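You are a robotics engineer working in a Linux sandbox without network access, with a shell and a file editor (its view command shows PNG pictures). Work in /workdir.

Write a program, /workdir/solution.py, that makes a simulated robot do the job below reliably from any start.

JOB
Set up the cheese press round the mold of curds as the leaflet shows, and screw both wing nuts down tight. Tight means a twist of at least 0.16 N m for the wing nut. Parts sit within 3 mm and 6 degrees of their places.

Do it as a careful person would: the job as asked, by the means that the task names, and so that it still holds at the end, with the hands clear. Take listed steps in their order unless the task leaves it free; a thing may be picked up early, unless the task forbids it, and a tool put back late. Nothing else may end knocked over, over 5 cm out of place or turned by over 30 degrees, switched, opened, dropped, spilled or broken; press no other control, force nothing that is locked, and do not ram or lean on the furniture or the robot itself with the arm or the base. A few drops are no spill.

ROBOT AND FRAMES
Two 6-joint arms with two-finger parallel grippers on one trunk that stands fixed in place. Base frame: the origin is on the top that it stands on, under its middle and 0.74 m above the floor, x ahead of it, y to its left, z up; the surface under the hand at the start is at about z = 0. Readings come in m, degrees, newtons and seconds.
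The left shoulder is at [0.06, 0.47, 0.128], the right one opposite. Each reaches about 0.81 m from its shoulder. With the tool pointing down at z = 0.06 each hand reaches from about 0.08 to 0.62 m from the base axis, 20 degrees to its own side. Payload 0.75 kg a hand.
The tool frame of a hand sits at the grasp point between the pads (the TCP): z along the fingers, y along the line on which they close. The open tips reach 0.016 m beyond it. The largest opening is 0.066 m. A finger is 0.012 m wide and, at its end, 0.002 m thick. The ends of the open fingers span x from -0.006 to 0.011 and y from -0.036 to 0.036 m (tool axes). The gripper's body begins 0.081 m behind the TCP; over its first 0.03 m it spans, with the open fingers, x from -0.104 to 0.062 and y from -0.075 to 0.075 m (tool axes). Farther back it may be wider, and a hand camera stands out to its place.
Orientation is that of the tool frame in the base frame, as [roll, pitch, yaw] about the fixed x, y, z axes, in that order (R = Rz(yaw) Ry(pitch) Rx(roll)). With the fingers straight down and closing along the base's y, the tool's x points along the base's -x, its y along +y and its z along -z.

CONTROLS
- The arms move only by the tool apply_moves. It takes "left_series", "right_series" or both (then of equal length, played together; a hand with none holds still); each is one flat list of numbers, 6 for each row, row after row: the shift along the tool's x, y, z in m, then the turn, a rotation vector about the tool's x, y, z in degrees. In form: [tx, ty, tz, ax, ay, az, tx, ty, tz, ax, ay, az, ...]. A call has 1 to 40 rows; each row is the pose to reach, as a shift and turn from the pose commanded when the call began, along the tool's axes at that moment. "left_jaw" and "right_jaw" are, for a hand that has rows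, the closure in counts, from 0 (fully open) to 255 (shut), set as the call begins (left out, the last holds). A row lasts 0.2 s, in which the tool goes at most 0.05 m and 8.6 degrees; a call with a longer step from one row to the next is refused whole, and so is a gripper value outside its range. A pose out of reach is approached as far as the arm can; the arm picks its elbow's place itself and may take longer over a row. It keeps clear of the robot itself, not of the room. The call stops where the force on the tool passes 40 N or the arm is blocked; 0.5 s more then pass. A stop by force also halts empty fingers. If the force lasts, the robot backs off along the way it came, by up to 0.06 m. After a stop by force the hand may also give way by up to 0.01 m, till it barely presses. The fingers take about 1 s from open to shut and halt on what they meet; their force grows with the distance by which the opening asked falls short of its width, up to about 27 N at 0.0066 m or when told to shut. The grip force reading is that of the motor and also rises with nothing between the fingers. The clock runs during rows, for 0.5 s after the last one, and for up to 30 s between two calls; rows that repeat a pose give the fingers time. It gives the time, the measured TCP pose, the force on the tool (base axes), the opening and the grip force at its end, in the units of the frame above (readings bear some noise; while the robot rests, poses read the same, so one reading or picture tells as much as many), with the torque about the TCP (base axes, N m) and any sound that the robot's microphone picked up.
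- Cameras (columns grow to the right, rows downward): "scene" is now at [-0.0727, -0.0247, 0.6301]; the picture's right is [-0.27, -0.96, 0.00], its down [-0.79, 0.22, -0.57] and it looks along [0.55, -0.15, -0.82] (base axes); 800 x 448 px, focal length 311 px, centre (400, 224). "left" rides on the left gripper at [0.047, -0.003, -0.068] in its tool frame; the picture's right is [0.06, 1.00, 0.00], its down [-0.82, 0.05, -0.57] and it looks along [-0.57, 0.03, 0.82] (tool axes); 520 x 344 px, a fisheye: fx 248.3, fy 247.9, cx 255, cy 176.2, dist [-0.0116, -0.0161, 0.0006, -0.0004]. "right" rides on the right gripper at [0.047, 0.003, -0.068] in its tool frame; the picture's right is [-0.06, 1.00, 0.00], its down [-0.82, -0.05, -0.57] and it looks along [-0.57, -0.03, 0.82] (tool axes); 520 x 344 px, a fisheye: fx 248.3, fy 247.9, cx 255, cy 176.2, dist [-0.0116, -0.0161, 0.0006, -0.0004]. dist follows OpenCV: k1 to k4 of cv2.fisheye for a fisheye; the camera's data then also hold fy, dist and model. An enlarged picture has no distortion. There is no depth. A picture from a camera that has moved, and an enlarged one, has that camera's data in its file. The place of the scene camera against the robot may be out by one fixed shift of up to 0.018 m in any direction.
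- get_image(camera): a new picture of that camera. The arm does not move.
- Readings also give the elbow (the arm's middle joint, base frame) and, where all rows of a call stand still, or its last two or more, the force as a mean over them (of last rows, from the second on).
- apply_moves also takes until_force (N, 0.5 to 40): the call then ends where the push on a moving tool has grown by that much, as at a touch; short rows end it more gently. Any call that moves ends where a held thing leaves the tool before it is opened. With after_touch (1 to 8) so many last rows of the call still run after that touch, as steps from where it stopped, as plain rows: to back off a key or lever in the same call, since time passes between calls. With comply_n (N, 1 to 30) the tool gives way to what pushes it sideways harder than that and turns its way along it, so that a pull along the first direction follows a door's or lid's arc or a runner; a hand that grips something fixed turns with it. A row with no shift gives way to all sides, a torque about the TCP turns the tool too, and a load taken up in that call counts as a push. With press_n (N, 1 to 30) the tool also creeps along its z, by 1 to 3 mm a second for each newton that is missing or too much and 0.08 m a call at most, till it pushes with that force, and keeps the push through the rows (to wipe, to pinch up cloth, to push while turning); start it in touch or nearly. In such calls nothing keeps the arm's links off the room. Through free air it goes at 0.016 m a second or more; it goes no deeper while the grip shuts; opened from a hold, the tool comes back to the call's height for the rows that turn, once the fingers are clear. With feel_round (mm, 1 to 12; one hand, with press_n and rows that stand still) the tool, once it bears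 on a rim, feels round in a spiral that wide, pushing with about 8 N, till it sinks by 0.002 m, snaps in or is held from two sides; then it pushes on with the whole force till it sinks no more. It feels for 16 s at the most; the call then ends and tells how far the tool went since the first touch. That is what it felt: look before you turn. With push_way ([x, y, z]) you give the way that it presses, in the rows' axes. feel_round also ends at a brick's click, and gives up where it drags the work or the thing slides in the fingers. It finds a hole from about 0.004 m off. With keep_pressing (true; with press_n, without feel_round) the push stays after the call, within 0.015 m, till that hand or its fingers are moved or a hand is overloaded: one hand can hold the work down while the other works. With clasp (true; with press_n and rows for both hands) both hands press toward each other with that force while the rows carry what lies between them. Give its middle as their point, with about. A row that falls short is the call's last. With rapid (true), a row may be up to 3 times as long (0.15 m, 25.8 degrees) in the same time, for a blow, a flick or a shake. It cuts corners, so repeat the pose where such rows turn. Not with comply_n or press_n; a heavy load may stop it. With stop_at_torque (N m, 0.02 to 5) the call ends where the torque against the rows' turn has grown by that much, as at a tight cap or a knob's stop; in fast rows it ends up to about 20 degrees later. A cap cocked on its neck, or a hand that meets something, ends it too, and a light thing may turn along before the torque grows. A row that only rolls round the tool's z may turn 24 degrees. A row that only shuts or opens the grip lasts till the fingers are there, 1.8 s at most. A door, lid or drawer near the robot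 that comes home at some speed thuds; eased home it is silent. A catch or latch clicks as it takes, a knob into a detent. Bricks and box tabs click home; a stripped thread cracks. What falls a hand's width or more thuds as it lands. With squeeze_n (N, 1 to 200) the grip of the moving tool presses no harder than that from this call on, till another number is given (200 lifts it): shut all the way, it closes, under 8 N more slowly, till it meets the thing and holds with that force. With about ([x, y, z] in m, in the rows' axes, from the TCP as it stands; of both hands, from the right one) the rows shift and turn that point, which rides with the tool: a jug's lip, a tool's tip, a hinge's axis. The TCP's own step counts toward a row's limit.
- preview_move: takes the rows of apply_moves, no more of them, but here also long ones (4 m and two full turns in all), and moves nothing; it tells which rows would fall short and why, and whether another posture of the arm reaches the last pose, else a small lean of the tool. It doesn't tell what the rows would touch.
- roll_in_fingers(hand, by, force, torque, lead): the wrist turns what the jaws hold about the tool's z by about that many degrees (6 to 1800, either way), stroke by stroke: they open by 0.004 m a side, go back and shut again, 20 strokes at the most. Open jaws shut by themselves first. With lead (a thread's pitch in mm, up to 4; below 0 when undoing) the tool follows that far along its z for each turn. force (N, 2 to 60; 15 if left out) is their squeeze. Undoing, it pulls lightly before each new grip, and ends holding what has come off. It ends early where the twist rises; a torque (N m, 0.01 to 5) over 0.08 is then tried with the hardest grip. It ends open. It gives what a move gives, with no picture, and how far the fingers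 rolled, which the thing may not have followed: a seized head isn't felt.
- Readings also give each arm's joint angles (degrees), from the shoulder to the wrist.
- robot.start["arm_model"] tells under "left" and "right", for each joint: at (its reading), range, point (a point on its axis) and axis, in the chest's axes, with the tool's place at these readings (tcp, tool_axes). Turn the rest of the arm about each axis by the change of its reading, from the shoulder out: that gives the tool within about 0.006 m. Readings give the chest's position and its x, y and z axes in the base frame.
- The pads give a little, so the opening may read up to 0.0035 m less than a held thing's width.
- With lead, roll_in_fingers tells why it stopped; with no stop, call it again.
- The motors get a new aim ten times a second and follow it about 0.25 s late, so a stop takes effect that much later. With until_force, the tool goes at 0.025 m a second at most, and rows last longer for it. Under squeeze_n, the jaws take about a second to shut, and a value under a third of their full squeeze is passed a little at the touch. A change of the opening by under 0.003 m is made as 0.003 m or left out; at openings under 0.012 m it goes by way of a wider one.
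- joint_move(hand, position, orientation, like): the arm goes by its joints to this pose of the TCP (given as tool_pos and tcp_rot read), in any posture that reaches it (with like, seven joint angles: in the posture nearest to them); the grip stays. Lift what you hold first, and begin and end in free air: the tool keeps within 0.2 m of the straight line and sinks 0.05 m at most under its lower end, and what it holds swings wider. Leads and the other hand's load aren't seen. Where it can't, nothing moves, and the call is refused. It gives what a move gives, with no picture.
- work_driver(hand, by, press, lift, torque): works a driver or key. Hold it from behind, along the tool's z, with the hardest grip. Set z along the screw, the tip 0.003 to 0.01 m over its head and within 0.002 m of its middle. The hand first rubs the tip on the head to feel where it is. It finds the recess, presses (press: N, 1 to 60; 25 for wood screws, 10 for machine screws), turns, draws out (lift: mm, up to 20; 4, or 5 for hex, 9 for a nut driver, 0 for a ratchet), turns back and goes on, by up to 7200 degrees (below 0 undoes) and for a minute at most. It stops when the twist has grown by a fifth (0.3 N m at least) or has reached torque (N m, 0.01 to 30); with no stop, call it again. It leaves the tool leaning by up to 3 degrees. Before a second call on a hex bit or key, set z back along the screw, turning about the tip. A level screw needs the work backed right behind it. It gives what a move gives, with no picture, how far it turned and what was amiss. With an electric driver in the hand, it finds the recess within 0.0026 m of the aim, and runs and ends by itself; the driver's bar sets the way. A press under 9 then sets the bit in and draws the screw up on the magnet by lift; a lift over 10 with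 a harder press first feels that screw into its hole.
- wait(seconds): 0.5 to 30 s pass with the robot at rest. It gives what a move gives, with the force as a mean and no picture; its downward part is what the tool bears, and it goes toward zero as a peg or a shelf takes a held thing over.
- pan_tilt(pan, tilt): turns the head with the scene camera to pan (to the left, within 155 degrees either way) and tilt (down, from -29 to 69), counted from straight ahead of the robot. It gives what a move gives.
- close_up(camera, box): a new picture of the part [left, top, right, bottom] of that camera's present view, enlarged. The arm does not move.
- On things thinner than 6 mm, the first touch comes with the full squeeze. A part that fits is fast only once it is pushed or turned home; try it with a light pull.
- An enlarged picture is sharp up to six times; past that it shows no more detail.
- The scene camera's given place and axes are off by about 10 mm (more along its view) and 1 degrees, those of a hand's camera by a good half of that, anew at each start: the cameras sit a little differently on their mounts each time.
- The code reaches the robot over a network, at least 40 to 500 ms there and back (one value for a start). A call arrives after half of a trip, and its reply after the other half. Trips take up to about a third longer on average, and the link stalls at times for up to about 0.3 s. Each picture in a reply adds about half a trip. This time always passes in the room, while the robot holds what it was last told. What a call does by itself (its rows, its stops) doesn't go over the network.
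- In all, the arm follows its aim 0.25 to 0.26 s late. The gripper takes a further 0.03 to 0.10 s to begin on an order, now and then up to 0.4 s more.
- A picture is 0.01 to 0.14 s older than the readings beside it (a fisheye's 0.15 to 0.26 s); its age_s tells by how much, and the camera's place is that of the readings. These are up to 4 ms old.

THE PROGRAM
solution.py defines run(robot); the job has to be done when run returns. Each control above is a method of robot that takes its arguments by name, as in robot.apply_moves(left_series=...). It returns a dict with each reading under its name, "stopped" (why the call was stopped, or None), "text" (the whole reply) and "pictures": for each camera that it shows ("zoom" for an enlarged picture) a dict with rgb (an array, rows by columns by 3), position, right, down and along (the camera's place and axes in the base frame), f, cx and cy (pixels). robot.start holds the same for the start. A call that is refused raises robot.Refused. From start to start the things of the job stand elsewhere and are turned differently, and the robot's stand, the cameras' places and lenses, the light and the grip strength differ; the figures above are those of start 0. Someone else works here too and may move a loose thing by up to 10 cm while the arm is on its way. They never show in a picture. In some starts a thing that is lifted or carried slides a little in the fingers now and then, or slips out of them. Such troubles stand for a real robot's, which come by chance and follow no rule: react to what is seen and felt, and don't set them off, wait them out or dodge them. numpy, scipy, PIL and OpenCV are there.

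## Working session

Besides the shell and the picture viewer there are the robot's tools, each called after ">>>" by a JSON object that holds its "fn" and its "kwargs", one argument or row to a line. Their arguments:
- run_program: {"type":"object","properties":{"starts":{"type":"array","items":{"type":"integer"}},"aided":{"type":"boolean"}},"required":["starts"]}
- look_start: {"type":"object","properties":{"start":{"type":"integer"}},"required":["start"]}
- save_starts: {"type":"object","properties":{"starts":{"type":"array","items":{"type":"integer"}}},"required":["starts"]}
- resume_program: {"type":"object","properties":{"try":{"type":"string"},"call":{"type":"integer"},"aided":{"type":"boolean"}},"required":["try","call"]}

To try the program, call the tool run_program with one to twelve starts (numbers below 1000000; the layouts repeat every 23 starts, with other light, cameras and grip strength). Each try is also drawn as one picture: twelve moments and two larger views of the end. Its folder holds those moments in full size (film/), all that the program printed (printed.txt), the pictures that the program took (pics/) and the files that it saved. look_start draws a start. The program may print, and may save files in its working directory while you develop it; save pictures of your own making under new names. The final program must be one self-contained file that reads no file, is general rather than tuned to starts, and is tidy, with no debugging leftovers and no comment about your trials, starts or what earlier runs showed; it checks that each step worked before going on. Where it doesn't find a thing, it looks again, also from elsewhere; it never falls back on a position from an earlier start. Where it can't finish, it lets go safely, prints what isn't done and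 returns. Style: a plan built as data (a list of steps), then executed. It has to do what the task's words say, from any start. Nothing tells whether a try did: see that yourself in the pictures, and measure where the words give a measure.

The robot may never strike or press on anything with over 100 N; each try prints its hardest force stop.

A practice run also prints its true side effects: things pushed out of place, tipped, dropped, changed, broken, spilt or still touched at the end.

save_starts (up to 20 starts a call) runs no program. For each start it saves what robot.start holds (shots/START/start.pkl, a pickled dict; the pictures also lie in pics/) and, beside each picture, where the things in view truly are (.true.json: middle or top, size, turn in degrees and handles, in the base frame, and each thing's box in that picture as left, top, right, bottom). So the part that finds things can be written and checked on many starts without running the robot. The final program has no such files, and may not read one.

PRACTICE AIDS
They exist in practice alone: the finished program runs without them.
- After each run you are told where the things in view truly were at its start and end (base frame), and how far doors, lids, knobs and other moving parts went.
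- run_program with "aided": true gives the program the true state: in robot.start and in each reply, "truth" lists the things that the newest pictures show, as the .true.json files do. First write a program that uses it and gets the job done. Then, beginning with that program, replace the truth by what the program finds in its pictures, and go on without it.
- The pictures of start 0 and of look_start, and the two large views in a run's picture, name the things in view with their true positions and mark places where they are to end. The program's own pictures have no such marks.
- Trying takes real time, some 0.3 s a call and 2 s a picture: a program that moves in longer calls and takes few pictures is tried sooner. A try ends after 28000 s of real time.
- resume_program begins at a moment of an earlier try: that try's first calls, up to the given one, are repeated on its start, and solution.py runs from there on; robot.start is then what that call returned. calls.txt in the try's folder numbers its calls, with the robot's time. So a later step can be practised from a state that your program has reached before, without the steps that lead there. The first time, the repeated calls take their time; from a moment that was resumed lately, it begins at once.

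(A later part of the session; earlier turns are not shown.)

```bash
cd /workdir; cat src/c_zkinds.py src/d_arm.py
```

```text
def turns(tilts, yaw_step, spins=(0,), yaw_range=360):
    """Turns of a part: spun about its axis, tilted, then turned about the upright; in degrees."""
    return [turn('z', yaw * DEG) @ turn('x', tilted * DEG) @ turn('z', spin * DEG)
            for tilted in tilts for yaw in range(0, yaw_range, yaw_step) for spin in spins]


def pinches(place, width, depths, leans, slacks=(14,)):
    """Grips about a pose on a part, closing along its y and leaning about it; in mm and degrees.

    The depth is how far the finger tips reach beyond that pose, the slack how much wider they open.
    """
    return [Grip(place @ turn('y', np.pi + lean * DEG) @ shift(z=depth * MM - TIP), width * MM,
                 (width + slack) * MM, (depths[0] - depth) / 10 + (slacks[0] - slack) / 10)
            for depth in depths for lean in leans for slack in slacks]


def wall_pinches(radius, top, width, depth):
    return [grip for side in (-1, 1)
            for grip in pinches(shift(*millimetres(0, side * radius, top - depth + 7)), width, [7], range(-20, 21, 5))]


def end_pinches(length, depths, leans, slacks):
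    """Grips on the two end faces of a round part."""
    return [grip for side in (-1, 1) for grip in pinches(
        shift(z=length / 2 * MM) @ turn('x', side * np.pi / 2), length, depths, leans, slacks)]


def scoops():
    """Grips on the wings of a nut that lie flat on something: the finger tips go right down to it."""
    grips = []
    for side, lean in itertools.product((-90, 90), np.arange(-37.5, 38, 7.5)):
        depth = (1.1 - 6.5 * abs(np.sin(lean * DEG))) / np.cos(lean * DEG)
        grips += pinches(WING_TIPS, 42, [depth], [side + lean], (14, 8))
    return [grip._replace(sink=2 * MM) for grip in grips]


def makeshifts(body):
    """Grips from all sides across the middle of a small part as it lies. It may turn as the fingers close."""
    skin, grips = body.skin(2 * MM) - body.centre, []
    for T, lean in itertools.product(turns([0], 15), range(-50, 51, 10)):
        x, y, z = (skin @ T[:3, :3]).T / MM
        depth = min((-z.min() - 2 - 6.5 * abs(np.sin(lean * DEG))) / np.cos(lean * DEG), 8)
        width = np.ptp(y[np.abs(x) < 8])
        slack = 2 * np.abs(y).max() + 7 - width
        grips += pinches(inverse(body.T) @ shift(*body.centre) @ T, width, [depth, depth - 3], [lean], [slack])
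    return [grip for grip in grips if grip.opening < OPENING]


def dearer(grips, cost):
    return [grip._replace(cost=grip.cost + cost) for grip in grips]


# A kind of part has: its shape and number, its tint, the turns in which it usually or seldom lies, the
# turns that leave it alike, how far it may shift in the fingers, grips to mount it and to turn it over,
# and the tilts from which it settles upright when it is let go.
Kind = collections.namedtuple('Kind', 'shape count tint usual odd symmetries play grips turning settling',
                              defaults=([], [0]))
# A grip has: the tool's pose on the part, the part's width there, the fingers' opening beforehand, its cost,
# how far the finger tips may press on what is under the part, and how far above its rest the part is let go.
Grip = collections.namedtuple('Grip', 'T width opening cost sink hover', defaults=(0.0, 0.0))
UPRIGHT, ROUND, TWO_WAYS = [np.eye(4)], turns([0], 10), turns([0], 180)
SOME_LEAN, ANY_LEAN = np.arange(-30, 31, 7.5), np.arange(-180, 180, 7.5)
ALONG_X = turn('z', np.pi / 2)
WING_TIPS = shift(z=15 * MM) @ ALONG_X
ONE_WING = [grip._replace(hover=3.5 * MM) for side in (-1, 1) for grip in pinches(
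    shift(side * 16.3 * MM, 0, 14.8 * MM) @ turn('y', side * 58 * DEG) @ ALONG_X, 15.8, [7, 5, 3],
    [face + lean for face in (-90, 90) for lean in range(-40, 41, 10)], (9, 5))]
PLAY = (3, 0.7, 3, 3, 8, 3)
KINDS = {
    'pan': Kind(PAN, 1, 'plain', UPRIGHT, turns([7], 45), ROUND, (1.5, 0.4, 2, 0.4, 0.6, 3),
                wall_pinches(68.3, 22, 3, 15)),
    'mold': Kind(MOLD, 1, 'plain', UPRIGHT, turns([8], 45), ROUND, PLAY, wall_pinches(48.75, 85, 3, 24)),
    'follower': Kind(FOLLOWER, 1, 'yellow', UPRIGHT, turns([10], 45), ROUND, PLAY,
                     pinches(shift(z=23 * MM), 25, [8], SOME_LEAN)),
    'pusher': Kind(PUSHER, 1, 'wood', UPRIGHT + turns([90], 10), [turn('x', np.pi), *turns([20], 45)], ROUND, PLAY,
                   pinches(shift(z=32 * MM), 42, [12], SOME_LEAN, (16, 10)),
                   pinches(shift(z=28 * MM) @ ALONG_X, 42, [10, 6], ANY_LEAN, (16, 10))
                   + dearer(end_pinches(50, [0, -8], [0], (12, 7)), 3), [0, 10]),
    'bar': Kind(BAR, 1, 'brown', turns([0], 4, yaw_range=180), [], TWO_WAYS, PLAY,
                pinches(shift(z=10 * MM), 36, [6, 4], range(-25, 26, 5), (16, 10))),
    'collar': Kind(COLLAR, 2, 'black', UPRIGHT + turns([45], 30) + turns([90], 30, yaw_range=180), turns([25, 65], 30),
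                   ROUND + [shift(z=14 * MM) @ T for T in turns([180], 10)], PLAY,
                   pinches(shift(z=7 * MM), 22, [5, 3, 1], SOME_LEAN, (14, 8)),
                   pinches(shift(z=7 * MM) @ ALONG_X, 22, [5, 3, 1], ANY_LEAN, (14, 8))
                   + dearer(end_pinches(14, [4, 0, -3], [0], (10, 6)), 3), [0, 15, 30]),
    'nut': Kind(NUT, 2, 'yellow', turns([0], 20, yaw_range=180) + turns([90, 135], 20),
                turns([25, 65, 115, 160], 20) + turns([90], 20, (-20, 20)), TWO_WAYS, (3, 1, 3, 9, 9, 9),
                pinches(shift(z=10 * MM), 18, [6, 4], [0], (14, 8)),
                pinches(WING_TIPS, 42, [7, 5, 3], ANY_LEAN, (14, 8))
                + end_pinches(13, [6, 3, 0, -2, -4], range(-40, 41, 10), (10, 6)) + dearer(ONE_WING, 1)
                + dearer(pinches(shift(z=9 * MM), 18, [4, 1], range(-60, 61, 10), (12, 6)), 2) + dearer(scoops(), 4),
                [0, 15, -15, 30, -30]),
}


def name_of(body):
    return next(name for name, kind in KINDS.items() if kind.shape.solids is body.solids)


def kind_of(body):
    return KINDS[name_of(body)]


def upright(body):
    """The body in that of its like poses which has its top most nearly up."""
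    return body.at(max((body.T @ T for T in kind_of(body).symmetries), key=lambda T: round(T[2, 2], 6)))


def squared(body, level):
    """The body stood exactly upright on a level."""
    return body.at(shift(*body.T[:2, 3], level) @ turn('z', heading(body.T)))


# ---------------------------------------------------------------- arms

JOINTS = [0, 1, 3, 4, 5, 6]
TOOL_AXES = pose([[0, 0, 1], [0, 1, 0], [-1, 0, 0]])
ELBOW_CRANK = np.arctan2(0.06, 0.3)
DEAD_BAND = np.array([0.1, 0.3, 0.4, 0.22, 0.18, 0.1]) * DEG
DEAD_BAND_BY_REACH = np.array([0, 1.1, 0, 0, 0, 0]) * DEG


class Linkage:
    """The kinematics of an arm with a given shoulder, link lengths and errors of its joint readings."""

    def __init__(self, shoulder, links, offsets=np.zeros(6)):
        self.shoulder, self.links, self.offsets = shoulder, links, offsets

    def frames(self, q):
        """The frames at the elbow, at the wrist and at the tool."""
        a = np.moveaxis(q + self.offsets, -1, 0)
        upper, fore, hand = self.links
        elbow = (self.shoulder @ turn('z', a[0]) @ turn('y', a[1] + ELBOW_CRANK) @ shift(z=upper)
                 @ turn('y', a[2] - ELBOW_CRANK - np.pi / 2))
        wrist = elbow @ shift(fore) @ turn('x', a[3]) @ turn('y', a[4])
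        return elbow, wrist, wrist @ turn('x', a[5]) @ shift(hand) @ TOOL_AXES

    def forward(self, q):
        return self.frames(q)[2]

    def solve(self, T):
        """The joint readings for tool poses, not a number where they are out of reach."""
        upper, fore, hand = self.links
        T = inverse(self.shoulder) @ T
        x, y, z = np.moveaxis(T[..., :3, 3] - hand * T[..., :3, 2], -1, 0)
        waist, level = np.arctan2(y, x), np.hypot(x, y)
        cosine = (level ** 2 + z ** 2 - upper ** 2 - fore ** 2) / (2 * upper * fore)
        bend = np.arccos(np.where(np.abs(cosine) <= 1, cosine, np.nan))
        lean = np.arctan2(level, z) - np.arctan2(fore * np.sin(bend), upper + fore * np.cos(bend))
        rest = turn('y', np.pi / 2 - lean - bend) @ turn('z', -waist) @ T @ TOOL_AXES.T
        angles = [waist, lean - ELBOW_CRANK, bend + ELBOW_CRANK, np.arctan2(rest[..., 1, 0], -rest[..., 2, 0]),
                  np.arccos(np.clip(rest[..., 0, 0], -1, 1)), np.arctan2(rest[..., 0, 1], rest[..., 0, 2])]
        return wrapped(np.stack(angles, -1) - self.offsets)


class Friction:
    """A Kalman filter for each joint: how far its command leads its reading, and how wide its dead band is."""

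    def __init__(self):
        self.scale = np.ones(6)
        self.forget()

    def forget(self):
        self.lead = np.zeros(6)
        self.doubt = np.tile(np.diag([DEG, 0.35]) ** 2, (6, 1, 1))

    def learn(self, band, moved):
        size, moving = np.linalg.norm(moved), np.abs(moved) > 0.15 * DEG
        self.doubt += np.diag([0.04 * DEG + 0.03 * size, 0.01 + 0.1 * size]) ** 2
        slopes = np.stack([np.ones(6), band * np.sign(np.where(moving, moved, self.lead))], -1)
        slopes *= (moving | (np.abs(self.lead) > band * self.scale))[:, None]
        shared = np.einsum('nij,nj->ni', self.doubt, slopes)
        gain = shared / ((shared * slopes).sum(1, keepdims=True) + (0.2 * DEG) ** 2)
        miss = self.lead - slopes[:, 1] * self.scale
        self.lead -= gain[:, 0] * miss
        self.scale = np.clip(self.scale + gain[:, 1] * miss, 0.3, 2.5)
        self.doubt -= gain[:, :, None] * shared[:, None]


class Arm(Linkage):
    """One arm as calibrated. Its linkage `given` is the one by which the robot reads and commands it."""

    def __init__(self, robot, side):
        self.robot, self.side, self.readings = robot, side, robot.start
        self.outward = 1 if side == 'left' else -1
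        model = robot.start['arm_model'][side]
        shoulder, elbow, wrist = np.array(model['point'])[[1, 3, 5]]
        super().__init__(pose(position=shoulder + np.round(robot.start['chest position'], 3)),
                         np.linalg.norm([elbow - shoulder, wrist - elbow, model['tcp'] - wrist], axis=1))
        self.given = Linkage(self.shoulder, self.links)
        self.limits = np.array(model['range'])[JOINTS] * DEG
        self.limits[2], self.limits[4, 0] = (24 * DEG, 174 * DEG), 12 * DEG
        self.lens = robot.start['pictures'][side]
        self.mount = self.given_mount = inverse(self.T) @ camera_pose(self.lens)
        self.friction = Friction()
        self.white = self.load = self.move = None

    def leeway(self, q):
        """How far joint angles are from the limits, a stretched elbow and a straight wrist."""
        return np.nan_to_num(np.minimum(q - self.limits[:, 0], self.limits[:, 1] - q).min(-1), nan=-1.0)

    @property
    def q(self):
        turned = Rotation.from_euler('xyz', self.readings[self.side + '_tcp_rot'], degrees=True)
        return self.given.solve(pose(turned.as_matrix(), self.readings[self.side + '_tool_pos']))

    @property
    def T(self):
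        return self.forward(self.q)

    @property
    def gap(self):
        return self.readings[self.side + '_finger_gap']

    @property
    def grips(self):
        """Whether the fingers are shut on something."""
        return self.gap > 0.7 * MM and self.readings[self.side + '_gripper_force'] > 8

    @property
    def force(self):
        return np.array(self.readings[self.side + '_ft_force'])

    @property
    def twist(self):
        """The torque against a roll about the tool's z."""
        return -self.T[:3, 2] @ self.readings[self.side + '_ft_torque']

    def look(self, points):
        """An enlarged picture from the hand's camera of the part of its view that holds the points."""
        local = carry(inverse(self.T @ self.mount), points)
        angles = np.arctan2(np.linalg.norm(local[:, :2], axis=1, keepdims=True), local[:, 2:])
        pixels = self.lens['f'] * angles * unit(local[:, :2]) + [self.lens['cx'], self.lens['cy']]
        inset = np.array([60, 0])
        box = framed(pixels, inset, np.array(self.lens['rgb'].shape[1::-1]) - inset, 50)
        picture = self.robot.close_up(camera=self.side, box=box)['pictures']['zoom']
        return View(picture, self.T @ self.mount, self.white, [fingers(self.gap).at(self.T)] + self.carried())

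    def carried(self):
        return [self.load.at(self.T @ self.load.T)] if self.load else []

    def dead_band(self, q):
        wrist = self.frames(q)[1][..., :2, 3]
        reach = np.linalg.norm(wrist - self.shoulder[:2, 3], axis=-1, keepdims=True)
        return DEAD_BAND + DEAD_BAND_BY_REACH * np.maximum(reach - 0.18, 0)

    def rows(self, aims):
        """The rows, in the robot's terms, that command the joints to some aims; they turn on past 180 degrees."""
        steps = inverse(self.given.forward(self.q + self.friction.lead)) @ self.given.forward(np.array(aims))
        rows = difference(steps, np.eye(4)) / ([1] * 3 + [DEG] * 3)
        for before, spin in zip(rows[:, 3:], rows[1:, 3:]):
            if np.linalg.norm(spin - before) > 180:
                spin -= 360 * unit(spin)
        return rows

    def command(self, rows, **options):
        """One call with rows in the robot's terms. Returns why it was stopped, if it was."""
        self.readings = self.robot.apply_moves(**{self.side + '_series': np.ravel(rows).tolist()}, **options)
        if self.readings['stopped']:
            self.friction.forget()
        elif 'out of reach' in self.readings['text']:
            self.friction.forget()
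            raise Setback(f'the {self.side} arm cannot reach there')
        return self.readings['stopped']

    def roll(self, angle, step=22 * DEG, **options):
        """Turns the last joint and leaves the commands of the others as they are."""
        rows = 1 + int(abs(angle) / step)
        shares = np.minimum(np.arange(1, rows + 3) / rows, 1)
        aim = self.q + self.friction.lead + angle * np.eye(6)[5]
        stopped = self.command(np.outer(shares, angle / DEG * np.eye(6)[5]), **options)
        if not stopped:
            self.friction.lead = aim - self.q
        return stopped

    def set_gap(self, gap):
        self.roll(0.0, **{self.side + '_jaw': int(round(255 * (1 - np.clip(gap / OPENING, 0, 1))))})
        self.friction.doubt[:, 0, 0] += (0.3 * DEG) ** 2

    def send(self, path, free=True, **options):
        """One call that takes the joints along a path, leading each by its friction.

        Nothing is learnt from it unless the hand is free. Returns why it was stopped, if it was.
        """
        before, friction = self.q, self.friction
        bands, aims, last = self.dead_band(path) * friction.scale, [], before
        lead = np.clip(friction.lead, -bands[0], bands[0])
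        for q, band in zip(path, bands):
            moving = np.abs(q - last) > 0.06 * DEG
            lead, last = np.where(moving, np.sign(q - last) * band, lead), np.where(moving, q, last)
            aims.append(q + lead)
        stopped = self.command(self.rows(aims), **options)
        if not stopped:
            friction.lead = aims[-1] - self.q
            if free:
                friction.learn(self.dead_band(self.q), self.q - before)
        return stopped
```

```bash
cd /workdir; cat src/e_motion.py src/f_fit.py src/f_search.py
```

```text
# ---------------------------------------------------------------- ways through the room

ROW_SHIFT, ROW_TURN = 0.035, 7 * DEG
STANDOFF = 0.04
JOINT_COST = np.array([1.0, 1.0, 1.0, 0.3, 0.4, 0.15])


def hand_balls(gap, load=None):
    """Balls (x, y, z, radius) that fill the gripper and its load, in the tool's frame."""
    fine = fingers(gap).skin(3 * MM)
    points = [fingers(gap).skin(12 * MM), fine[fine[:, 2] > 6 * MM]] + ([load.skin(12 * MM)] if load else [])
    return np.concatenate([PALM, np.pad(np.concatenate(points), ((0, 0), (0, 1)))])


def clearance(arm, q, balls, obstacles):
    """How far the arm stays from the obstacles, for each row of joint angles."""
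    elbow, wrist, tool = arm.frames(q)
    forearm = carry(elbow, np.linspace(0.06, 0.26, 6)[:, None] * [1, 0, 0])
    centres = np.concatenate([carry(tool, balls[:, :3]), forearm], -2)
    radii = np.concatenate([balls[:, 3], np.full(6, 0.04)])
    return np.min([(body.distance(centres, 0.08) - radii).min(-1) for body in obstacles], 0)


def joint_line(arm, a, b, step=ROW_SHIFT, turn_step=ROW_TURN):
    """Rows from joint angles a to b, none of which moves the tool by more than a step."""
    tools = arm.forward(np.linspace(a, b, 21))
    moves = difference(inverse(tools[:-1]) @ tools[1:], np.eye(4))
    rows = 20 * max(np.linalg.norm(moves[:, :3], axis=1).max() / step,
                    np.linalg.norm(moves[:, 3:], axis=1).max() / turn_step)
    return np.linspace(a, b, int(rows) + 2)[1:]


def foot_room(arm, q, balls):
    """About how far the hand stays from the zone round the arm's foot that the robot keeps it out of."""
    return clearance(arm.given, q, balls, [FOOT_ZONE.at(arm.given.shoulder)])


def raised(arm, T, height):
    """A tool pose raised by a height: straight up or, near the arm's foot, slanting away from that."""
    away = (T - arm.shoulder)[:2, 3]
    return shift(*unit(away) * height / 2 * (np.linalg.norm(away) < 0.17), height) @ T


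def admitted(arm, T, gap):
    """Whether the robot lets the hand, opened to a gap, come down to a pose near the arm's foot."""
    if foot_room(arm, arm.solve(T), hand_balls(gap)) > 0.02:
        return True
    if abs(arm.gap - gap) > 3 * MM:
        arm.set_gap(gap)
    T = shift(*3 * MM * unit((arm.shoulder - T)[:2, 3])) @ T
    way = arm.solve(np.array([shift(0.06, 0, 0.1) @ T, T @ shift(z=-STANDOFF), T, raised(arm, T, STANDOFF)]))
    way = way[np.isfinite(way).all(1)]
    rows = arm.rows([*joint_line(arm, arm.q, way[0], 0.1, 20 * DEG), *way[1:]])
    return "robot's body" not in arm.robot.preview_move(**{arm.side + '_series': rows.ravel().tolist()})['text']


def detours(arm, ends):
    """Joint angles beside the line between two ends, drawn back and up, with the tool's lean kept."""
    lifts = shift(*np.transpose(corners((0, -0.08, -0.15), [0], (0.02, 0.06, 0.11, 0.17))))
    steps = np.array([[waist * arm.outward, shoulder, elbow, 0, -shoulder - elbow, 0] for waist, shoulder, elbow
                      in corners((0, 18), (0, -7, -15, -28, -45), (-15, 0, 15, 35))]) * DEG
    vias = (np.linspace(*ends, 3)[:, None] + steps).reshape(-1, 6)
    vias[:, 4] = np.minimum(vias[:, 4], arm.limits[4, 1] - 4 * DEG)
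    vias = np.concatenate([vias, arm.solve(lifts[:, None] @ arm.forward(ends)).reshape(-1, 6)])
    return vias[arm.leeway(vias) > 3 * DEG]


def route(arm, goal, balls, obstacles, margin, allowed=None):
    """The corners of the shortest way to joint angles that keeps a margin round the obstacles."""
    def room(q):
        return np.minimum(clearance(arm, q, balls, obstacles), foot_room(arm, q, balls))

    def blocked(i, j):
        q = joint_line(arm, stops[i], stops[j], 12 * MM, 6 * DEG)
        if allowed and not allowed(arm.forward(q)).all():
            return True
        gone = np.arange(1, len(q) + 1)
        wanted = np.minimum(margin, np.minimum(needed[i] + 2 * MM * gone, needed[j] + 2 * MM * (len(q) - gone)))
        return any(np.any(room(q[k::4]) < wanted[k::4]) for k in (2, 0, 1, 3) if k < len(q))

    ends = np.array([arm.q, goal])
    vias = detours(arm, ends)
    if allowed:
        vias = vias[allowed(arm.forward(vias))]
    stops = np.concatenate([ends, vias[room(vias) > margin + 5 * MM]])
    needed = np.minimum(room(stops) - 2 * MM, margin)
    costs = np.linalg.norm((stops[:, None] - stops) * JOINT_COST, axis=-1) + 0.1
    clear = set()
    for _ in range(400):
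        before = dijkstra(costs, indices=0, return_predecessors=True)[1]
        if before[1] < 0:
            break
        way = [1]
        while way[0]:
            way.insert(0, before[way[0]])
        for i, j in zip(way, way[1:]):
            if (i, j) not in clear and blocked(i, j):
                costs[i, j] = np.inf
                costs[[i, j]] *= 1.05
                break
            clear.add((i, j))
        else:
            return stops[way[1:]]
    raise Setback(f'the {arm.side} arm finds no free way')


def follow(arm, goal, step=ROW_SHIFT, **options):
    """Moves straight by the joints, starting gently, and comes to rest. Returns why it was stopped, if it was."""
    line = joint_line(arm, arm.q, goal, step)
    rows = np.concatenate([[(arm.q + line[0]) / 2], line, [goal]])
    for part in np.array_split(rows, 1 + len(rows) // 40):
        stopped = arm.send(part, **options)
        if stopped:
            return stopped
    return None


def straight(arm, T, step=10 * MM):
    """Rows of joint angles that take the tool along a straight line to a pose, or None if the arm cannot."""
    start = arm.T
    whole = difference(T, start)
    rows = 1 + int(max(np.linalg.norm(whole[:3]) / step, np.linalg.norm(whole[3:]) / (4 * DEG)))
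    path = arm.solve(np.array([nudged(start, whole * share) for share in np.linspace(0, 1, rows + 1)[1:]]))
    return path if np.abs(np.diff([arm.q, *path], axis=0)).max() < 45 * DEG else None


def slide(arm, T, step=10 * MM, **options):
    """Takes the tool along a straight line to a pose near by."""
    path = straight(arm, T, step)
    if path is None:
        raise Setback(f'the {arm.side} arm cannot reach there')
    stopped = arm.send(np.concatenate([path, path[-1:]]), **options)
    if stopped:
        raise Setback(f'the {arm.side} arm was stopped: {stopped}')


def rise_by(arm, height, step=10 * MM):
    """Raises the tool by a height, or by as much of it as the arm can."""
    for rise in np.arange(height, 5 * MM, -0.01):
        T = raised(arm, arm.T, rise)
        if arm.leeway(arm.solve(T)) > 0.5 * DEG and straight(arm, T) is not None:
            slide(arm, T, step)
            return


def align(arm, T, points, tolerance):
    """Corrects the tool's pose till some points that ride with it are where that pose would have them."""
    def miss():
        return np.linalg.norm((carry(T, points) - carry(arm.T, points)) * [1, 1, 0.5], axis=-1).max()

    for attempt in range(6):
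        if miss() < tolerance:
            return
        slide(arm, T)
        force = np.linalg.norm(arm.force)
        if attempt and miss() > (6 * MM if force < 15 else 3 * MM if force < 22 else tolerance):
            raise Setback(f'the {arm.side} hand is held back')


def viewpoints(arm, aim, distance, obstacles, margin, chance, size=1500):
    """Joint angles, drawn by chance, from which the hand's camera looks down on a point."""
    draw = chance.uniform
    tools = (turn('z', draw(-np.pi, np.pi, size)) @ turn('y', np.pi + draw(0, 50 * DEG, size))
             @ turn('z', draw(-np.pi, np.pi, size)))
    sights = distance * draw(0.8, 1.2, (size, 1)) * unit(draw([-0.25, -0.6, 1], [0.25, -0.25, 1], (size, 3)))
    tools[:, :3, 3] = aim - np.einsum('nij,nj->ni', tools[:, :3, :3], carry(arm.mount, sights))
    q = arm.solve(tools)
    q = q[(arm.leeway(q) > 8 * DEG) & (unit((tools @ arm.mount)[:, :3, 3] - aim)[:, 2] > 0.7)]
    balls = hand_balls(OPENING)
    return q[(clearance(arm, q, balls, obstacles) > margin) & (foot_room(arm, q, balls) > 0.02)]


# ---------------------------------------------------------------- fitting shapes to pictures

def settle(T, spread, gather, reaches):
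    """Moves a pose till its points lie on what is seen of them; returns it with its information matrix.

    The pose is known beforehand to within spread, along and about its own axes. gather(T, reach)
    lists what is seen within reach as (view, points, pixels, normals, weights).
    """
    basis = np.kron(np.eye(2), T[:3, :3])
    origin, prior = T, basis @ np.diag(1 / np.square(spread)) @ basis.T
    for reach in reaches:
        sightings = [(view, carry(inverse(T), points), *rest) for view, points, *rest in gather(T, reach)]
        for softness in (0.8, 0.5, 0.3, 0.3):
            information, pull = prior.copy(), prior @ difference(T, origin)
            for view, points, pixels, normals, weights in sightings:
                points = carry(T, points)
                seen = view.project(points)
                misses = ((seen - pixels) * normals).sum(-1)
                slopes = np.stack([((view.project(points + 1e-5 * way) - seen) * normals).sum(-1) / 1e-5
                                   for way in np.eye(3)], -1)
                slopes = np.concatenate([slopes, np.cross(points - T[:3, 3], slopes)], -1)
                scale = view.scale(T[:3, 3])
                weights = weights / (1 + (misses / max(softness * reach * scale, 0.8)) ** 2) ** 2
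                weights = weights / (1 + (scale * max(0.3 * MM, 0.3 * reach)) ** 2)
                information += slopes.T @ (slopes * weights[:, None])
                pull += slopes.T @ (misses * weights)
            T = nudged(T, -np.linalg.solve(information, pull))
    return T, information


def edge_sightings(body, view, reach, others=()):
    """The edges that a picture shows within reach of a body's outline."""
    scale = view.scale(body.centre)
    others = [other for other in (*others, *view.screens) if other.solids is not body.solids]
    points, tangents = body.outline(view.eye, max(4 / scale, np.linalg.norm(body.half) / 25), others)
    shown = view.shows(points, 4)
    if not shown.any():
        return []
    pixels, normals, contrast = view.edges(points[shown], tangents[shown], max(reach * scale, 1.5))
    return [(view, points[shown], pixels, normals, np.clip(contrast / 0.06 - 0.2, 0, 1))]


def fitted(body, views, spread, reaches, others=(), pivot=None):
    """The body, moved till its outline lies on the edges in the pictures.

    The spread (mm and degrees) holds for the pivot, a pose that moves with the body. Reaches are in mm.
    """
    pivot = shift(*body.centre) if pivot is None else pivot
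    fixed = inverse(pivot) @ body.T

    def gather(T, reach):
        return [sighting for view in views for sighting in edge_sightings(body.at(T @ fixed), view, reach, others)]
    return body.at(settle(pivot, spread * UNITS, gather, millimetres(*reaches))[0] @ fixed)


def edge_support(body, views, others=()):
    """The share of a body's outline that some pictures bear out."""
    total = 0.0
    for view in views:
        for _, points, pixels, _, weights in edge_sightings(body, view, 1.2 * MM, others):
            misses = np.linalg.norm(view.project(points) - pixels, axis=1)
            borne = weights * np.exp(-(misses / (1 + 0.5 * MM * view.scale(body.centre))) ** 2)
            total += borne.sum() / max(len(borne), 25)
    return total / len(views)


def best_fit(body, views, spread, others, pivot):
    """The fit that some pictures bear out best, tried from several sides of a guess, as (support, body)."""
    def fit(step):
        start = body.at(pivot @ nudged(np.eye(4), 1.4 * step * UNITS) @ inverse(pivot) @ body.T)
        found = fitted(start, views, spread, (3, 2, 1, 1), others, pivot)
        return edge_support(found, views, others) - 0.05 * step.any(), found

    steps = [np.zeros(6), *np.diag(spread), *-np.diag(spread)]
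    return max((fit(step) for step in steps), key=lambda pair: pair[0])


# ---------------------------------------------------------------- searching pictures for shapes

def above(value, width):
    return 0.5 + 0.5 * np.tanh(value / width)


def tinted(rgb, white, tint):
    """How well each pixel has a tint, as a number from 0 to 1."""
    r, g, b = np.moveaxis(np.log((rgb + 8) / (white + 8)), -1, 0)
    red, yellow = r - g, g - b
    return {
        'blue': lambda: above(-0.1 - red, 0.04),
        'yellow': lambda: above(yellow - 0.65, 0.15),
        'brown': lambda: above(red - 0.6 * yellow - 0.13, 0.05) * above(0.8 - yellow, 0.1),
        'wood': lambda: above(yellow - 1.25 * red - 0.1, 0.06) * above(0.7 - yellow, 0.1) * above(red - 0.02, 0.04),
        'black': lambda: above(-1.0 - g, 0.25) * above(0.3 - yellow, 0.1),
        'plain': lambda: above(0.13 - red, 0.04) * above(red + 0.12, 0.04),
    }[tint]().astype(np.float32)


def edge_field(rgb):
    """Two pictures that hold the strength and twice the direction of the edges."""
    scaled = np.log(rgb + 25)
    down, right = np.gradient(blurred(scaled, 0.6), axis=(0, 1))
    field = np.stack([(down ** 2 - right ** 2).sum(-1), 2 * (down * right).sum(-1)], -1)
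    return blurred(field / (np.linalg.norm(field, axis=-1, keepdims=True) + 0.06 ** 2), 0.7)


def stencil(body, view, cell, half):
    """What edge_field and a tint would show of a body on the level of its centre, half cells round it."""
    def flat(points):
        return (view.on_level(view.project(points), body.centre[2]) - body.centre)[:, :2] / cell + half

    points, tangents = body.outline(view.eye, 1.5 * cell)
    along = unit(flat(points + 0.1 * MM * tangents) - flat(points))
    edges = np.zeros((2 * half + 1, 2 * half + 1, 2))
    np.add.at(edges, tuple(np.clip(np.round(flat(points)), 0, 2 * half).astype(int).T),
              np.stack([along[:, 1] ** 2 - along[:, 0] ** 2, -2 * along[:, 0] * along[:, 1]], -1))
    inside = np.zeros(edges.shape[:2], np.uint8)
    for rim in body.rims:
        cv2.fillConvexPoly(inside, cv2.convexHull(np.round(flat(carry(body.T, rim))[:, ::-1]).astype(np.int32)), 1)
    around = cv2.dilate(inside, np.ones((7, 7))) - inside
    return np.dstack([edges / len(points), 0.5 * (inside / inside.sum() - around / around.sum())]).astype(np.float32)


def search(shape, turns, view, middle, radius, tint=None):
    """For each turn of a shape, the two places near a point where the picture shows it best, as (merit, body)."""
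    size = np.linalg.norm(shape.half)
    cell = np.clip(size / 24, 0.9 * MM, 2.6 * MM)
    half = int(1.3 * size / cell) + 4
    steps = np.arange(-2 * (half + int(radius / cell)), 2 * (half + int(radius / cell)) + 1) * cell / 2
    rgb = blurred(view.from_above(shift(*middle), steps, steps), 0.8)[::2, ::2]
    features = np.dstack([edge_field(rgb), tinted(rgb, view.white, tint) if tint else 0 * rgb[..., 0]]).astype(np.float32)
    found = []
    for T in turns:
        body = shape.at(shift(*middle) @ T @ shift(*-shape.middle))
        match = cv2.matchTemplate(features, stencil(body, view, cell, half), cv2.TM_CCORR)
        for _ in range(2):
            row, column = np.unravel_index(match.argmax(), match.shape)
            offset = (np.array([row, column]) - len(match) // 2) * cell
            found.append((match[row, column], body.at(shift(*offset) @ body.T)))
            cv2.circle(match, (int(column), int(row)), int(size / cell), 0, -1)
    return found


def crossing(eyes, points):
    """The point that is nearest to the lines from the eyes through the points."""
    rays = unit(np.array(points) - eyes)
    aside = np.eye(3) - rays[:, :, None] * rays[:, None]
    return np.linalg.solve(aside.sum(0), np.einsum('nij,nj->i', aside, eyes))


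def recognised(kind, views, guess, others):
    """The part as pictures from several sides show it near a guess, and how well they bear it out."""
    def judged(body):
        body = fitted(body, views, [4, 4, 4, 12, 12, 12], (3, 2, 1.5, 1, 1), others)
        skin = body.skin(5 * MM)
        sunk = -min(other.distance(skin).min() for other in (TABLE, *others)
                    if other.solids in (TABLE.solids, BOARD.solids, PRESS.solids))
        afloat = min(other.distance(skin).min() for other in (TABLE, *others))
        return edge_support(body, views, others) - max(sunk - 2.5 * MM, afloat - 5 * MM, 0) / 0.01, body

    radius = np.clip(0.85 * np.linalg.norm(guess.half), 0.02, 0.033)
    finds = zip(*(search(kind.shape, kind.usual + kind.odd, view, guess.centre, radius, kind.tint)[::2]
                  for view in views))
    starts = [guess]
    for find in sorted(finds, key=lambda find: -sum(merit for merit, _ in find))[:8]:
        centres = [body.centre for _, body in find]
        body = find[0][1]
        starts.append(body.at(shift(*crossing([view.eye for view in views], centres) - body.centre) @ body.T))
    body = max(map(judged, starts), key=lambda pair: pair[0])[1]
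    return judged(best_fit(body, views, np.full(6, 3.5), others, shift(*body.centre))[1])
```

```bash
cd /workdir; cat src/g_calibrate.py src/h_bench.py
```

```text
# ---------------------------------------------------------------- calibration

GRAIN = 0.8 * MM
ARM_SPREAD = np.array([15 * MM, 15 * MM, 2 * MM, 0.25 * DEG, 0.25 * DEG, 0]
                      + [3 * DEG] * 6 + [8 * MM] * 3 + [0.7 * DEG] * 3)


def find_slab(view):
    """The pose of the press: its slab is the rectangle with less colour than the table round it."""
    xs, ys = np.arange(-0.35, 0.35, 2 * MM), np.arange(-0.45, 0.45, 2 * MM)
    best = []
    for yaw in np.arange(-30, 31, 3) * DEG:
        T = shift(0.33, 0, SLAB[2]) @ turn('z', yaw)
        rgb = view.from_above(T, xs, ys)
        pale = np.log(rgb.min(-1) + 10) - 0.7 * np.log(rgb.max(-1) + 10)
        rows, columns = np.round(SLAB[:2] / (2 * MM)).astype(int)
        inside = cv2.blur(pale, (columns, rows))
        sides = [np.roll(cv2.blur(pale, size), way * offset, axis) for way in (-1, 1)
                 for size, offset, axis in (((columns, 8), rows // 2 + 12, 0), ((8, rows), columns // 2 + 6, 1))]
        merit = inside - 0.5 * np.max(sides, 0) - 0.5 * np.mean(sides, 0)
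        merit *= (np.abs(xs[:, None]) < 0.13) & (np.abs(ys) < 0.2)
        i, j = np.unravel_index(merit.argmax(), merit.shape)
        best.append((merit[i, j], T @ shift(xs[i], ys[j], -SLAB[2])))
    return max(best, key=lambda found: found[0])[1]


def slab_top(view, press):
    """The top of the slab as a picture shows it, spread out flat."""
    xs, ys = (np.arange(-count, count + 1) * GRAIN for count in (SLAB[:2] / 2 / GRAIN).astype(int) - 4)
    return view.from_above(press @ shift(z=SLAB[2]), xs, ys)


def marble_sightings(T, marble, view, reach):
    """Where a picture shows patches of the slab's veins, which marble holds as seen from above."""
    top, border, half = T @ shift(z=SLAB[2]), int(reach / GRAIN) + 2, 18 if reach > 5 * MM else 11
    xs, ys = ((np.arange(-border, count + border) - count // 2) * GRAIN for count in marble.shape)
    seen = view.from_above(top, xs, ys).mean(-1)
    points, found = [], []
    for i, j in itertools.product(*(np.arange(half, count - half, 20) for count in marble.shape)):
        patch = marble[i - half:i + half + 1, j - half:j + half + 1]
        window = seen[i - half:i + half + 1 + 2 * border, j - half:j + half + 1 + 2 * border]
        match = cv2.matchTemplate(window, patch, cv2.TM_CCOEFF_NORMED)
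        a, b = np.unravel_index(match.argmax(), match.shape)
        if match[a, b] > 0.7 and 0 < min(a, b) and max(a, b) < 2 * border:
            points.append([xs[i + border], ys[j + border], 0])
            found.append([xs[i + a] + GRAIN * peak(*match[a - 1:a + 2, b]),
                          ys[j + b] + GRAIN * peak(*match[a, b - 1:b + 2]), 0])
    if len(points) < 6:
        raise Setback('the hand camera does not see the slab')
    points, pixels = carry(top, points), view.project(carry(top, found))
    return [(view, points, pixels, np.tile(normal, (len(points), 1)), np.full(len(points), 4.0))
            for normal in np.eye(2)]


def camera_by_press(view, press, marble):
    """The true pose of a hand's camera, and the matrix that weighs the press's misplacement as seen by it."""
    def gather(T, reach):
        edges = edge_sightings(PRESS.at(T), view, reach) if reach < 2 * MM else []
        return marble_sightings(T, marble, view, max(reach, 2 * MM)) + edges
    T, information = settle(press, [0.03] * 3 + [0.1] * 3, gather, np.array([45, 15, 4, 2, 1, 1]) * MM)
    spread = inverse(information) + np.diag([0.2 * MM] * 3 + [0.05 * DEG] * 3) ** 2
    return press @ inverse(T) @ view.T, np.linalg.cholesky(inverse(spread)).T


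def with_errors(arm, errors):
    """An arm's linkage and its camera's mount, given the errors of its shoulder, joints and mount."""
    linkage = Linkage(nudged(arm.given.shoulder, errors[:6]), arm.links, errors[6:12])
    return linkage, arm.given_mount @ nudged(np.eye(4), errors[12:])


def camera_model(arm, q, errors):
    linkage, mount = with_errors(arm, errors)
    return linkage.forward(q) @ mount


def telling_poses(arm, press, obstacles, count):
    """Joint angles from which the hand's camera sees the slab, chosen to tell the arm's errors apart."""
    q = viewpoints(arm, carry(press, SLAB[2] * UP), 0.25, obstacles, 0.05, np.random.default_rng(0))
    plain = inverse(camera_model(arm, q, 0 * ARM_SPREAD))
    slopes = np.stack([difference(inverse(press) @ camera_model(arm, q, errors) @ plain @ press, np.eye(4))
                       for errors in np.diag(ARM_SPREAD / 100)], -1) * 100
    slopes = slopes / np.array([0.3 * MM] * 3 + [0.1 * DEG] * 3)[:, None]
    gains, information, chosen = np.swapaxes(slopes, 1, 2) @ slopes, np.eye(len(ARM_SPREAD)), []
    for _ in range(count):
        chosen.append(np.linalg.slogdet(information + gains)[1].argmax())
        information = information + gains[chosen[-1]]
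        gains[chosen[-1]] = 0
    return sorted(q[chosen], key=lambda angles: angles[5] * arm.outward)


def adjust_arm(arm, press, sights):
    """Sets an arm's errors so as to explain its sights of the press. Returns what is left unexplained."""
    q, cameras, weights = (np.array(column) for column in zip(*sights))

    def misses(scaled):
        misplaced = difference(camera_model(arm, q, scaled * ARM_SPREAD) @ inverse(cameras) @ press, press)
        return np.concatenate([scaled, np.einsum('nij,nj->ni', weights, misplaced).ravel()])

    result = least_squares(misses, least_squares(misses, 0 * ARM_SPREAD).x, loss='soft_l1', f_scale=2)
    linkage, arm.mount = with_errors(arm, result.x * ARM_SPREAD)
    arm.shoulder, arm.offsets = linkage.shoulder, linkage.offsets
    return np.median(np.abs(result.fun))


# ---------------------------------------------------------------- the bench

class Bench:
    """The robot and what it knows of the table."""

    def __init__(self, robot):
        self.robot = robot
        self.arms = [Arm(robot, 'left'), Arm(robot, 'right')]
        self.chance = np.random.default_rng(0)
        self.overview = self.press = None
        self.boards, self.mounted = [], {}
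        self.loose = {name: [] for name in KINDS}
        self.mistaken, self.failed_grips = [], []

    def things(self, *ignored):
        """The press, the boards and the parts."""
        bodies = [PRESS.at(self.press), *self.boards, *self.mounted.values(), *sum(self.loose.values(), [])]
        return [body for body in bodies if body not in ignored]

    def obstacles(self, *ignored):
        room = [TABLE if self.boards else TABLE.at(shift(z=0.08)), STAND]
        return room if self.press is None else room + [LEAFLET.at(self.press), *self.things(*ignored)]

    def forget(self, body):
        self.loose = {name: [other for other in bodies if other is not body] for name, bodies in self.loose.items()}

    def level(self, point):
        """The height of the table, a board or the slab under a point."""
        probe = np.array([[*point[:2], BOARD_TOP / 2]])
        if PRESS.at(self.press).distance(probe)[0] < 0:
            return SLAB[2]
        return BOARD_TOP * any(board.distance(probe)[0] < 0 for board in self.boards)

    def travel(self, arm, goal, margin=0.015, allowed=None):
        balls = hand_balls(arm.gap, arm.load)
        for corner in route(arm, goal, balls, self.obstacles(), margin, allowed):
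            stopped = follow(arm, corner)
            if stopped:
                raise Setback(f'the {arm.side} arm was stopped: {stopped}')

    def park(self, but=None):
        """Takes the arms out of the way."""
        for arm in self.arms:
            home = shift(0.27, 0.56 * arm.outward, 0.3) @ turn('y', np.pi)
            if arm is not but and np.linalg.norm(arm.T[:3, 3] - home[:3, 3]) > 0.03:
                self.travel(arm, arm.solve(home), 0.025)

    def look(self, points, screens=()):
        """An enlarged picture from the scene camera of the part of its view that holds the points."""
        whole = self.overview
        box = framed(whole.project(points).reshape(-1, 2), np.zeros(2), whole.size, [130, 73])
        return View(self.robot.close_up(camera='scene', box=box)['pictures']['zoom'], whole.T, whole.white, screens)

    # ------------------------------------------------------------ the press

    def find_press(self):
        """Finds the press, sets the scene camera right by it and returns the pattern of its slab."""
        self.robot.pan_tilt(pan=0, tilt=55)
        picture = self.robot.get_image(camera='scene')['pictures']['scene']
        self.overview = View(picture, camera_pose(picture))
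        press = PRESS.at(find_slab(self.overview))
        view = self.look(surroundings(press, 0.02))
        press = fitted(press, [view], [30, 30, 15, 1.5, 1.5, 5], (12, 8, 5, 3, 2, 1, 1), pivot=press.T)
        if edge_support(press, [view]) < 0.25:
            raise Setback('the press is not seen')
        self.press = shift(*press.T[:2, 3]) @ turn('z', heading(press.T))
        view.T = self.overview.T = self.press @ inverse(press.T) @ view.T
        top = slab_top(view, self.press)
        self.overview.white = np.median(top, (0, 1))
        return top.mean(-1)

    def calibrate(self):
        """Finds the errors of both arms and their cameras from pictures of the press."""
        for arm in self.arms:
            rise_by(arm, 0.28 - arm.T[2, 3], 20 * MM)
        self.park()
        marble = self.find_press()
        for arm in self.arms:
            sights, whites = [], []
            for q in telling_poses(arm, self.press, self.obstacles(), 10):
                self.travel(arm, q, 0.03)
                view = arm.look(carry(self.press, corners((-0.1, 0.1), (-0.14, 0.14), [SLAB[2]])))
                try:
                    view.T, weights = camera_by_press(view, self.press, marble)
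                except Setback:
                    continue
                sights.append((arm.q, view.T, weights))
                whites.append(np.median(slab_top(view, self.press), (0, 1)))
                unexplained = adjust_arm(arm, self.press, sights)
            self.park()
            if len(sights) < 6 or unexplained > 3:
                raise Setback(f'the {arm.side} arm could not be calibrated')
            arm.white = np.median(whites, 0)

    def follow_press(self):
        """Finds the press anew and, if it has been shifted, takes along what is mounted on it."""
        view = self.look(surroundings(PRESS.at(self.press), 0.1))

        def refitted(T):
            moved = [body.at(T @ inverse(self.press) @ body.T) for body in self.mounted.values()]
            press = fitted(PRESS.at(T), [view], [8, 8, 0.01, 0.01, 0.01, 3], (6, 4, 2, 1, 1), moved, T)
            return edge_support(press, [view], moved), press.T

        T = max(map(refitted, (self.press, find_slab(view))), key=lambda pair: pair[0])[1]
        if np.abs(carry(T, np.diag(SLAB / 2)) - carry(self.press, np.diag(SLAB / 2))).max() > 1.5 * MM:
            self.mounted = {name: body.at(T @ inverse(self.press) @ body.T) for name, body in self.mounted.items()}
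            self.press = T

    # ------------------------------------------------------------ the loose parts

    def find_boards(self, views):
        boards, yaws = [], list(turn('z', np.arange(-44, 45, 2) * DEG))
        for side, view in zip((1, -1), views):
            found = search(BOARD, yaws, view, np.array([0.34, 0.3 * side, BOARD_TOP / 2]), 0.15, 'blue')
            board = fitted(max(found, key=lambda pair: pair[0])[1], [view], [5, 5, 0.01, 0.01, 0.01, 2], (5, 3, 2, 1))
            boards += [board] + [PEGS.at(board.T)] * (side < 0)
        self.boards = boards

    def doubt(self, body):
        """How much less likely a find is because a closer look has already failed there."""
        return 0.2 * sum(other.solids is body.solids and np.linalg.norm(other.centre - body.centre) < 0.02
                         for other in self.mistaken)

    def dropped(self, body, view):
        """A body slid along its line of sight till it rests on what is under it."""
        height = body.centre[2] - body.skin(0.01)[:, 2].min()
        for level in (SLAB[2], BOARD_TOP, 0.0):
            centre = view.on_level(view.project(body.centre), level + height)
            if self.level(centre) == level:
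                break
        return body.at(shift(*centre - body.centre) @ body.T)

    def scan(self, kind, views):
        """The places where pictures may be showing a kind of part, likeliest first."""
        taken = [STAND, LEAFLET.at(self.press), *self.things(*self.boards)]
        found, steps = [], np.arange(-0.056, 0.057, 4 * MM)
        for view, x, y in itertools.product(views, np.arange(0.11, 0.6, 0.11), np.arange(-0.605, 0.61, 0.11)):
            middle = np.array([x, y, BOARD_TOP / 2 + kind.shape.middle[2]])
            places = middle + np.array(corners(steps, steps, [0]))
            tint = tinted(view.from_above(shift(*middle), steps, steps), view.white, kind.tint)
            places = places[(blurred(tint, 1).ravel() > 0.45) & view.shows(places, 10) & view.shows(middle)]
            if len(places) and not hidden(places, view.eye, [*taken[3:], *view.screens], 2 * MM).all():
                found += [(merit, self.dropped(body, view), view)
                          for merit, body in search(kind.shape, kind.usual, view, middle, 0.06, kind.tint) if merit > 0.35]
        for merit, body, view in sorted(found, key=lambda find: self.doubt(find[1]) - find[0]):
            if (min(other.distance(body.centre[None])[0] for other in taken) > 0.9 * body.half.min()
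                    and not hidden(body.centre[None], view.eye, view.screens, 2 * MM)[0]):
                taken.append(fitted(body, [view], [3, 3, 0.5, 3, 3, 5], (3, 2, 1)))
                yield taken[-1]

    def find_loose(self, names, views):
        """Finds the parts of some kinds that are not mounted, but for those that were left on top of the press."""
        for name in names:
            self.loose[name] = [body for body in self.loose[name] if body.T[2, 3] > SLAB[2] + 0.02]
        for name in names:
            kind = KINDS[name]
            missing = kind.count - sum(body.solids is kind.shape.solids for body in self.things())
            self.loose[name] += itertools.islice(self.scan(kind, views), max(missing, 0))

    def survey(self):
        """Finds the press, the boards and the loose parts with the scene camera."""
        self.park()
        self.follow_press()
        views = [self.look(np.array(corners((0.05, 0.62), (0, 0.65 * side), (0, 0.05)))) for side in (1, -1)]
        self.find_boards(views)
        self.find_loose(KINDS, views)

    def sweep(self, name):
        """Looks for a kind of part with the hands' cameras."""
        views = []
        for arm in self.arms:
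            self.park(but=arm)
            for x, y in ((0.23, 0.3), (0.45, 0.42), (0.43, 0.13), (0.2, 0.07)):
                aim = np.array([x, y * arm.outward, BOARD_TOP])
                q = viewpoints(arm, aim, 0.3, self.obstacles(), 0.04, self.chance)
                if len(q):
                    self.travel(arm, q[unit((arm.forward(q) @ arm.mount)[:, :3, 3] - aim)[:, 2].argmax()], 0.03)
                    views.append(arm.look(aim + corners((-0.17, 0.17), (-0.17, 0.17), [0])))
        self.find_loose([name], views)

    def views_of(self, arm, body):
        """Two pictures of a body from the hand's camera, taken from different sides."""
        size, others = np.linalg.norm(body.half), self.things(body)
        q = viewpoints(arm, body.centre, 0.15 + size, self.obstacles(), 0.025, self.chance)[:150]
        if len(q) < 5:
            return []
        eyes = (arm.forward(q) @ arm.mount)[:, :3, 3]
        points = body.skin(size / 2)
        points = points[np.linspace(0, len(points) - 1, 16).astype(int)]
        screened = hidden(np.tile(points, (len(q), 1)), np.repeat(eyes, len(points), 0), others, -MM)
        rays = unit(eyes - body.centre)
        merit = rays[:, 2] - 2 * screened.reshape(len(q), -1).mean(1)
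        views = []
        for _ in range(2):
            best = (merit - 0.15 * np.linalg.norm((q - arm.q) * JOINT_COST, axis=1)).argmax()
            self.travel(arm, q[best], 0.02)
            views.append(arm.look(surroundings(body, 0.02)))
            merit += 2 * np.minimum(np.linalg.norm(rays - rays[best], axis=1), 0.75)
        return views

    def inspect(self, guess):
        """A part as measured with the camera of the nearer hand, or None if it is not there."""
        arm = min(self.arms, key=lambda arm: np.linalg.norm((arm.shoulder[:3, 3] + arm.T[:3, 3] / 4
                                                             - 1.25 * guess.centre)[:2]))
        self.park(but=arm)
        views = self.views_of(arm, guess)
        support, body = recognised(kind_of(guess), views, guess, self.things(guess)) if views else (0, None)
        return upright(body) if support > 0.55 else None

    def locate(self, name, goal):
        """Measures the first loose part of a kind. If it is not there, looks again, from elsewhere and at its goal."""
        def sweep():
            self.sweep(name)

        def at_goal():
            self.loose[name].insert(0, KINDS[name].shape.at(goal))

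        for look_again in (self.survey, at_goal, sweep, self.survey, sweep, None):
            if self.loose[name]:
                guess = self.loose[name][0]
                body = self.inspect(guess)
                if body:
                    self.loose[name][0] = body
                    return body
                self.forget(guess)
                self.mistaken.append(guess)
            if look_again:
                look_again()
        raise Setback(f'the {name} is not found')
```

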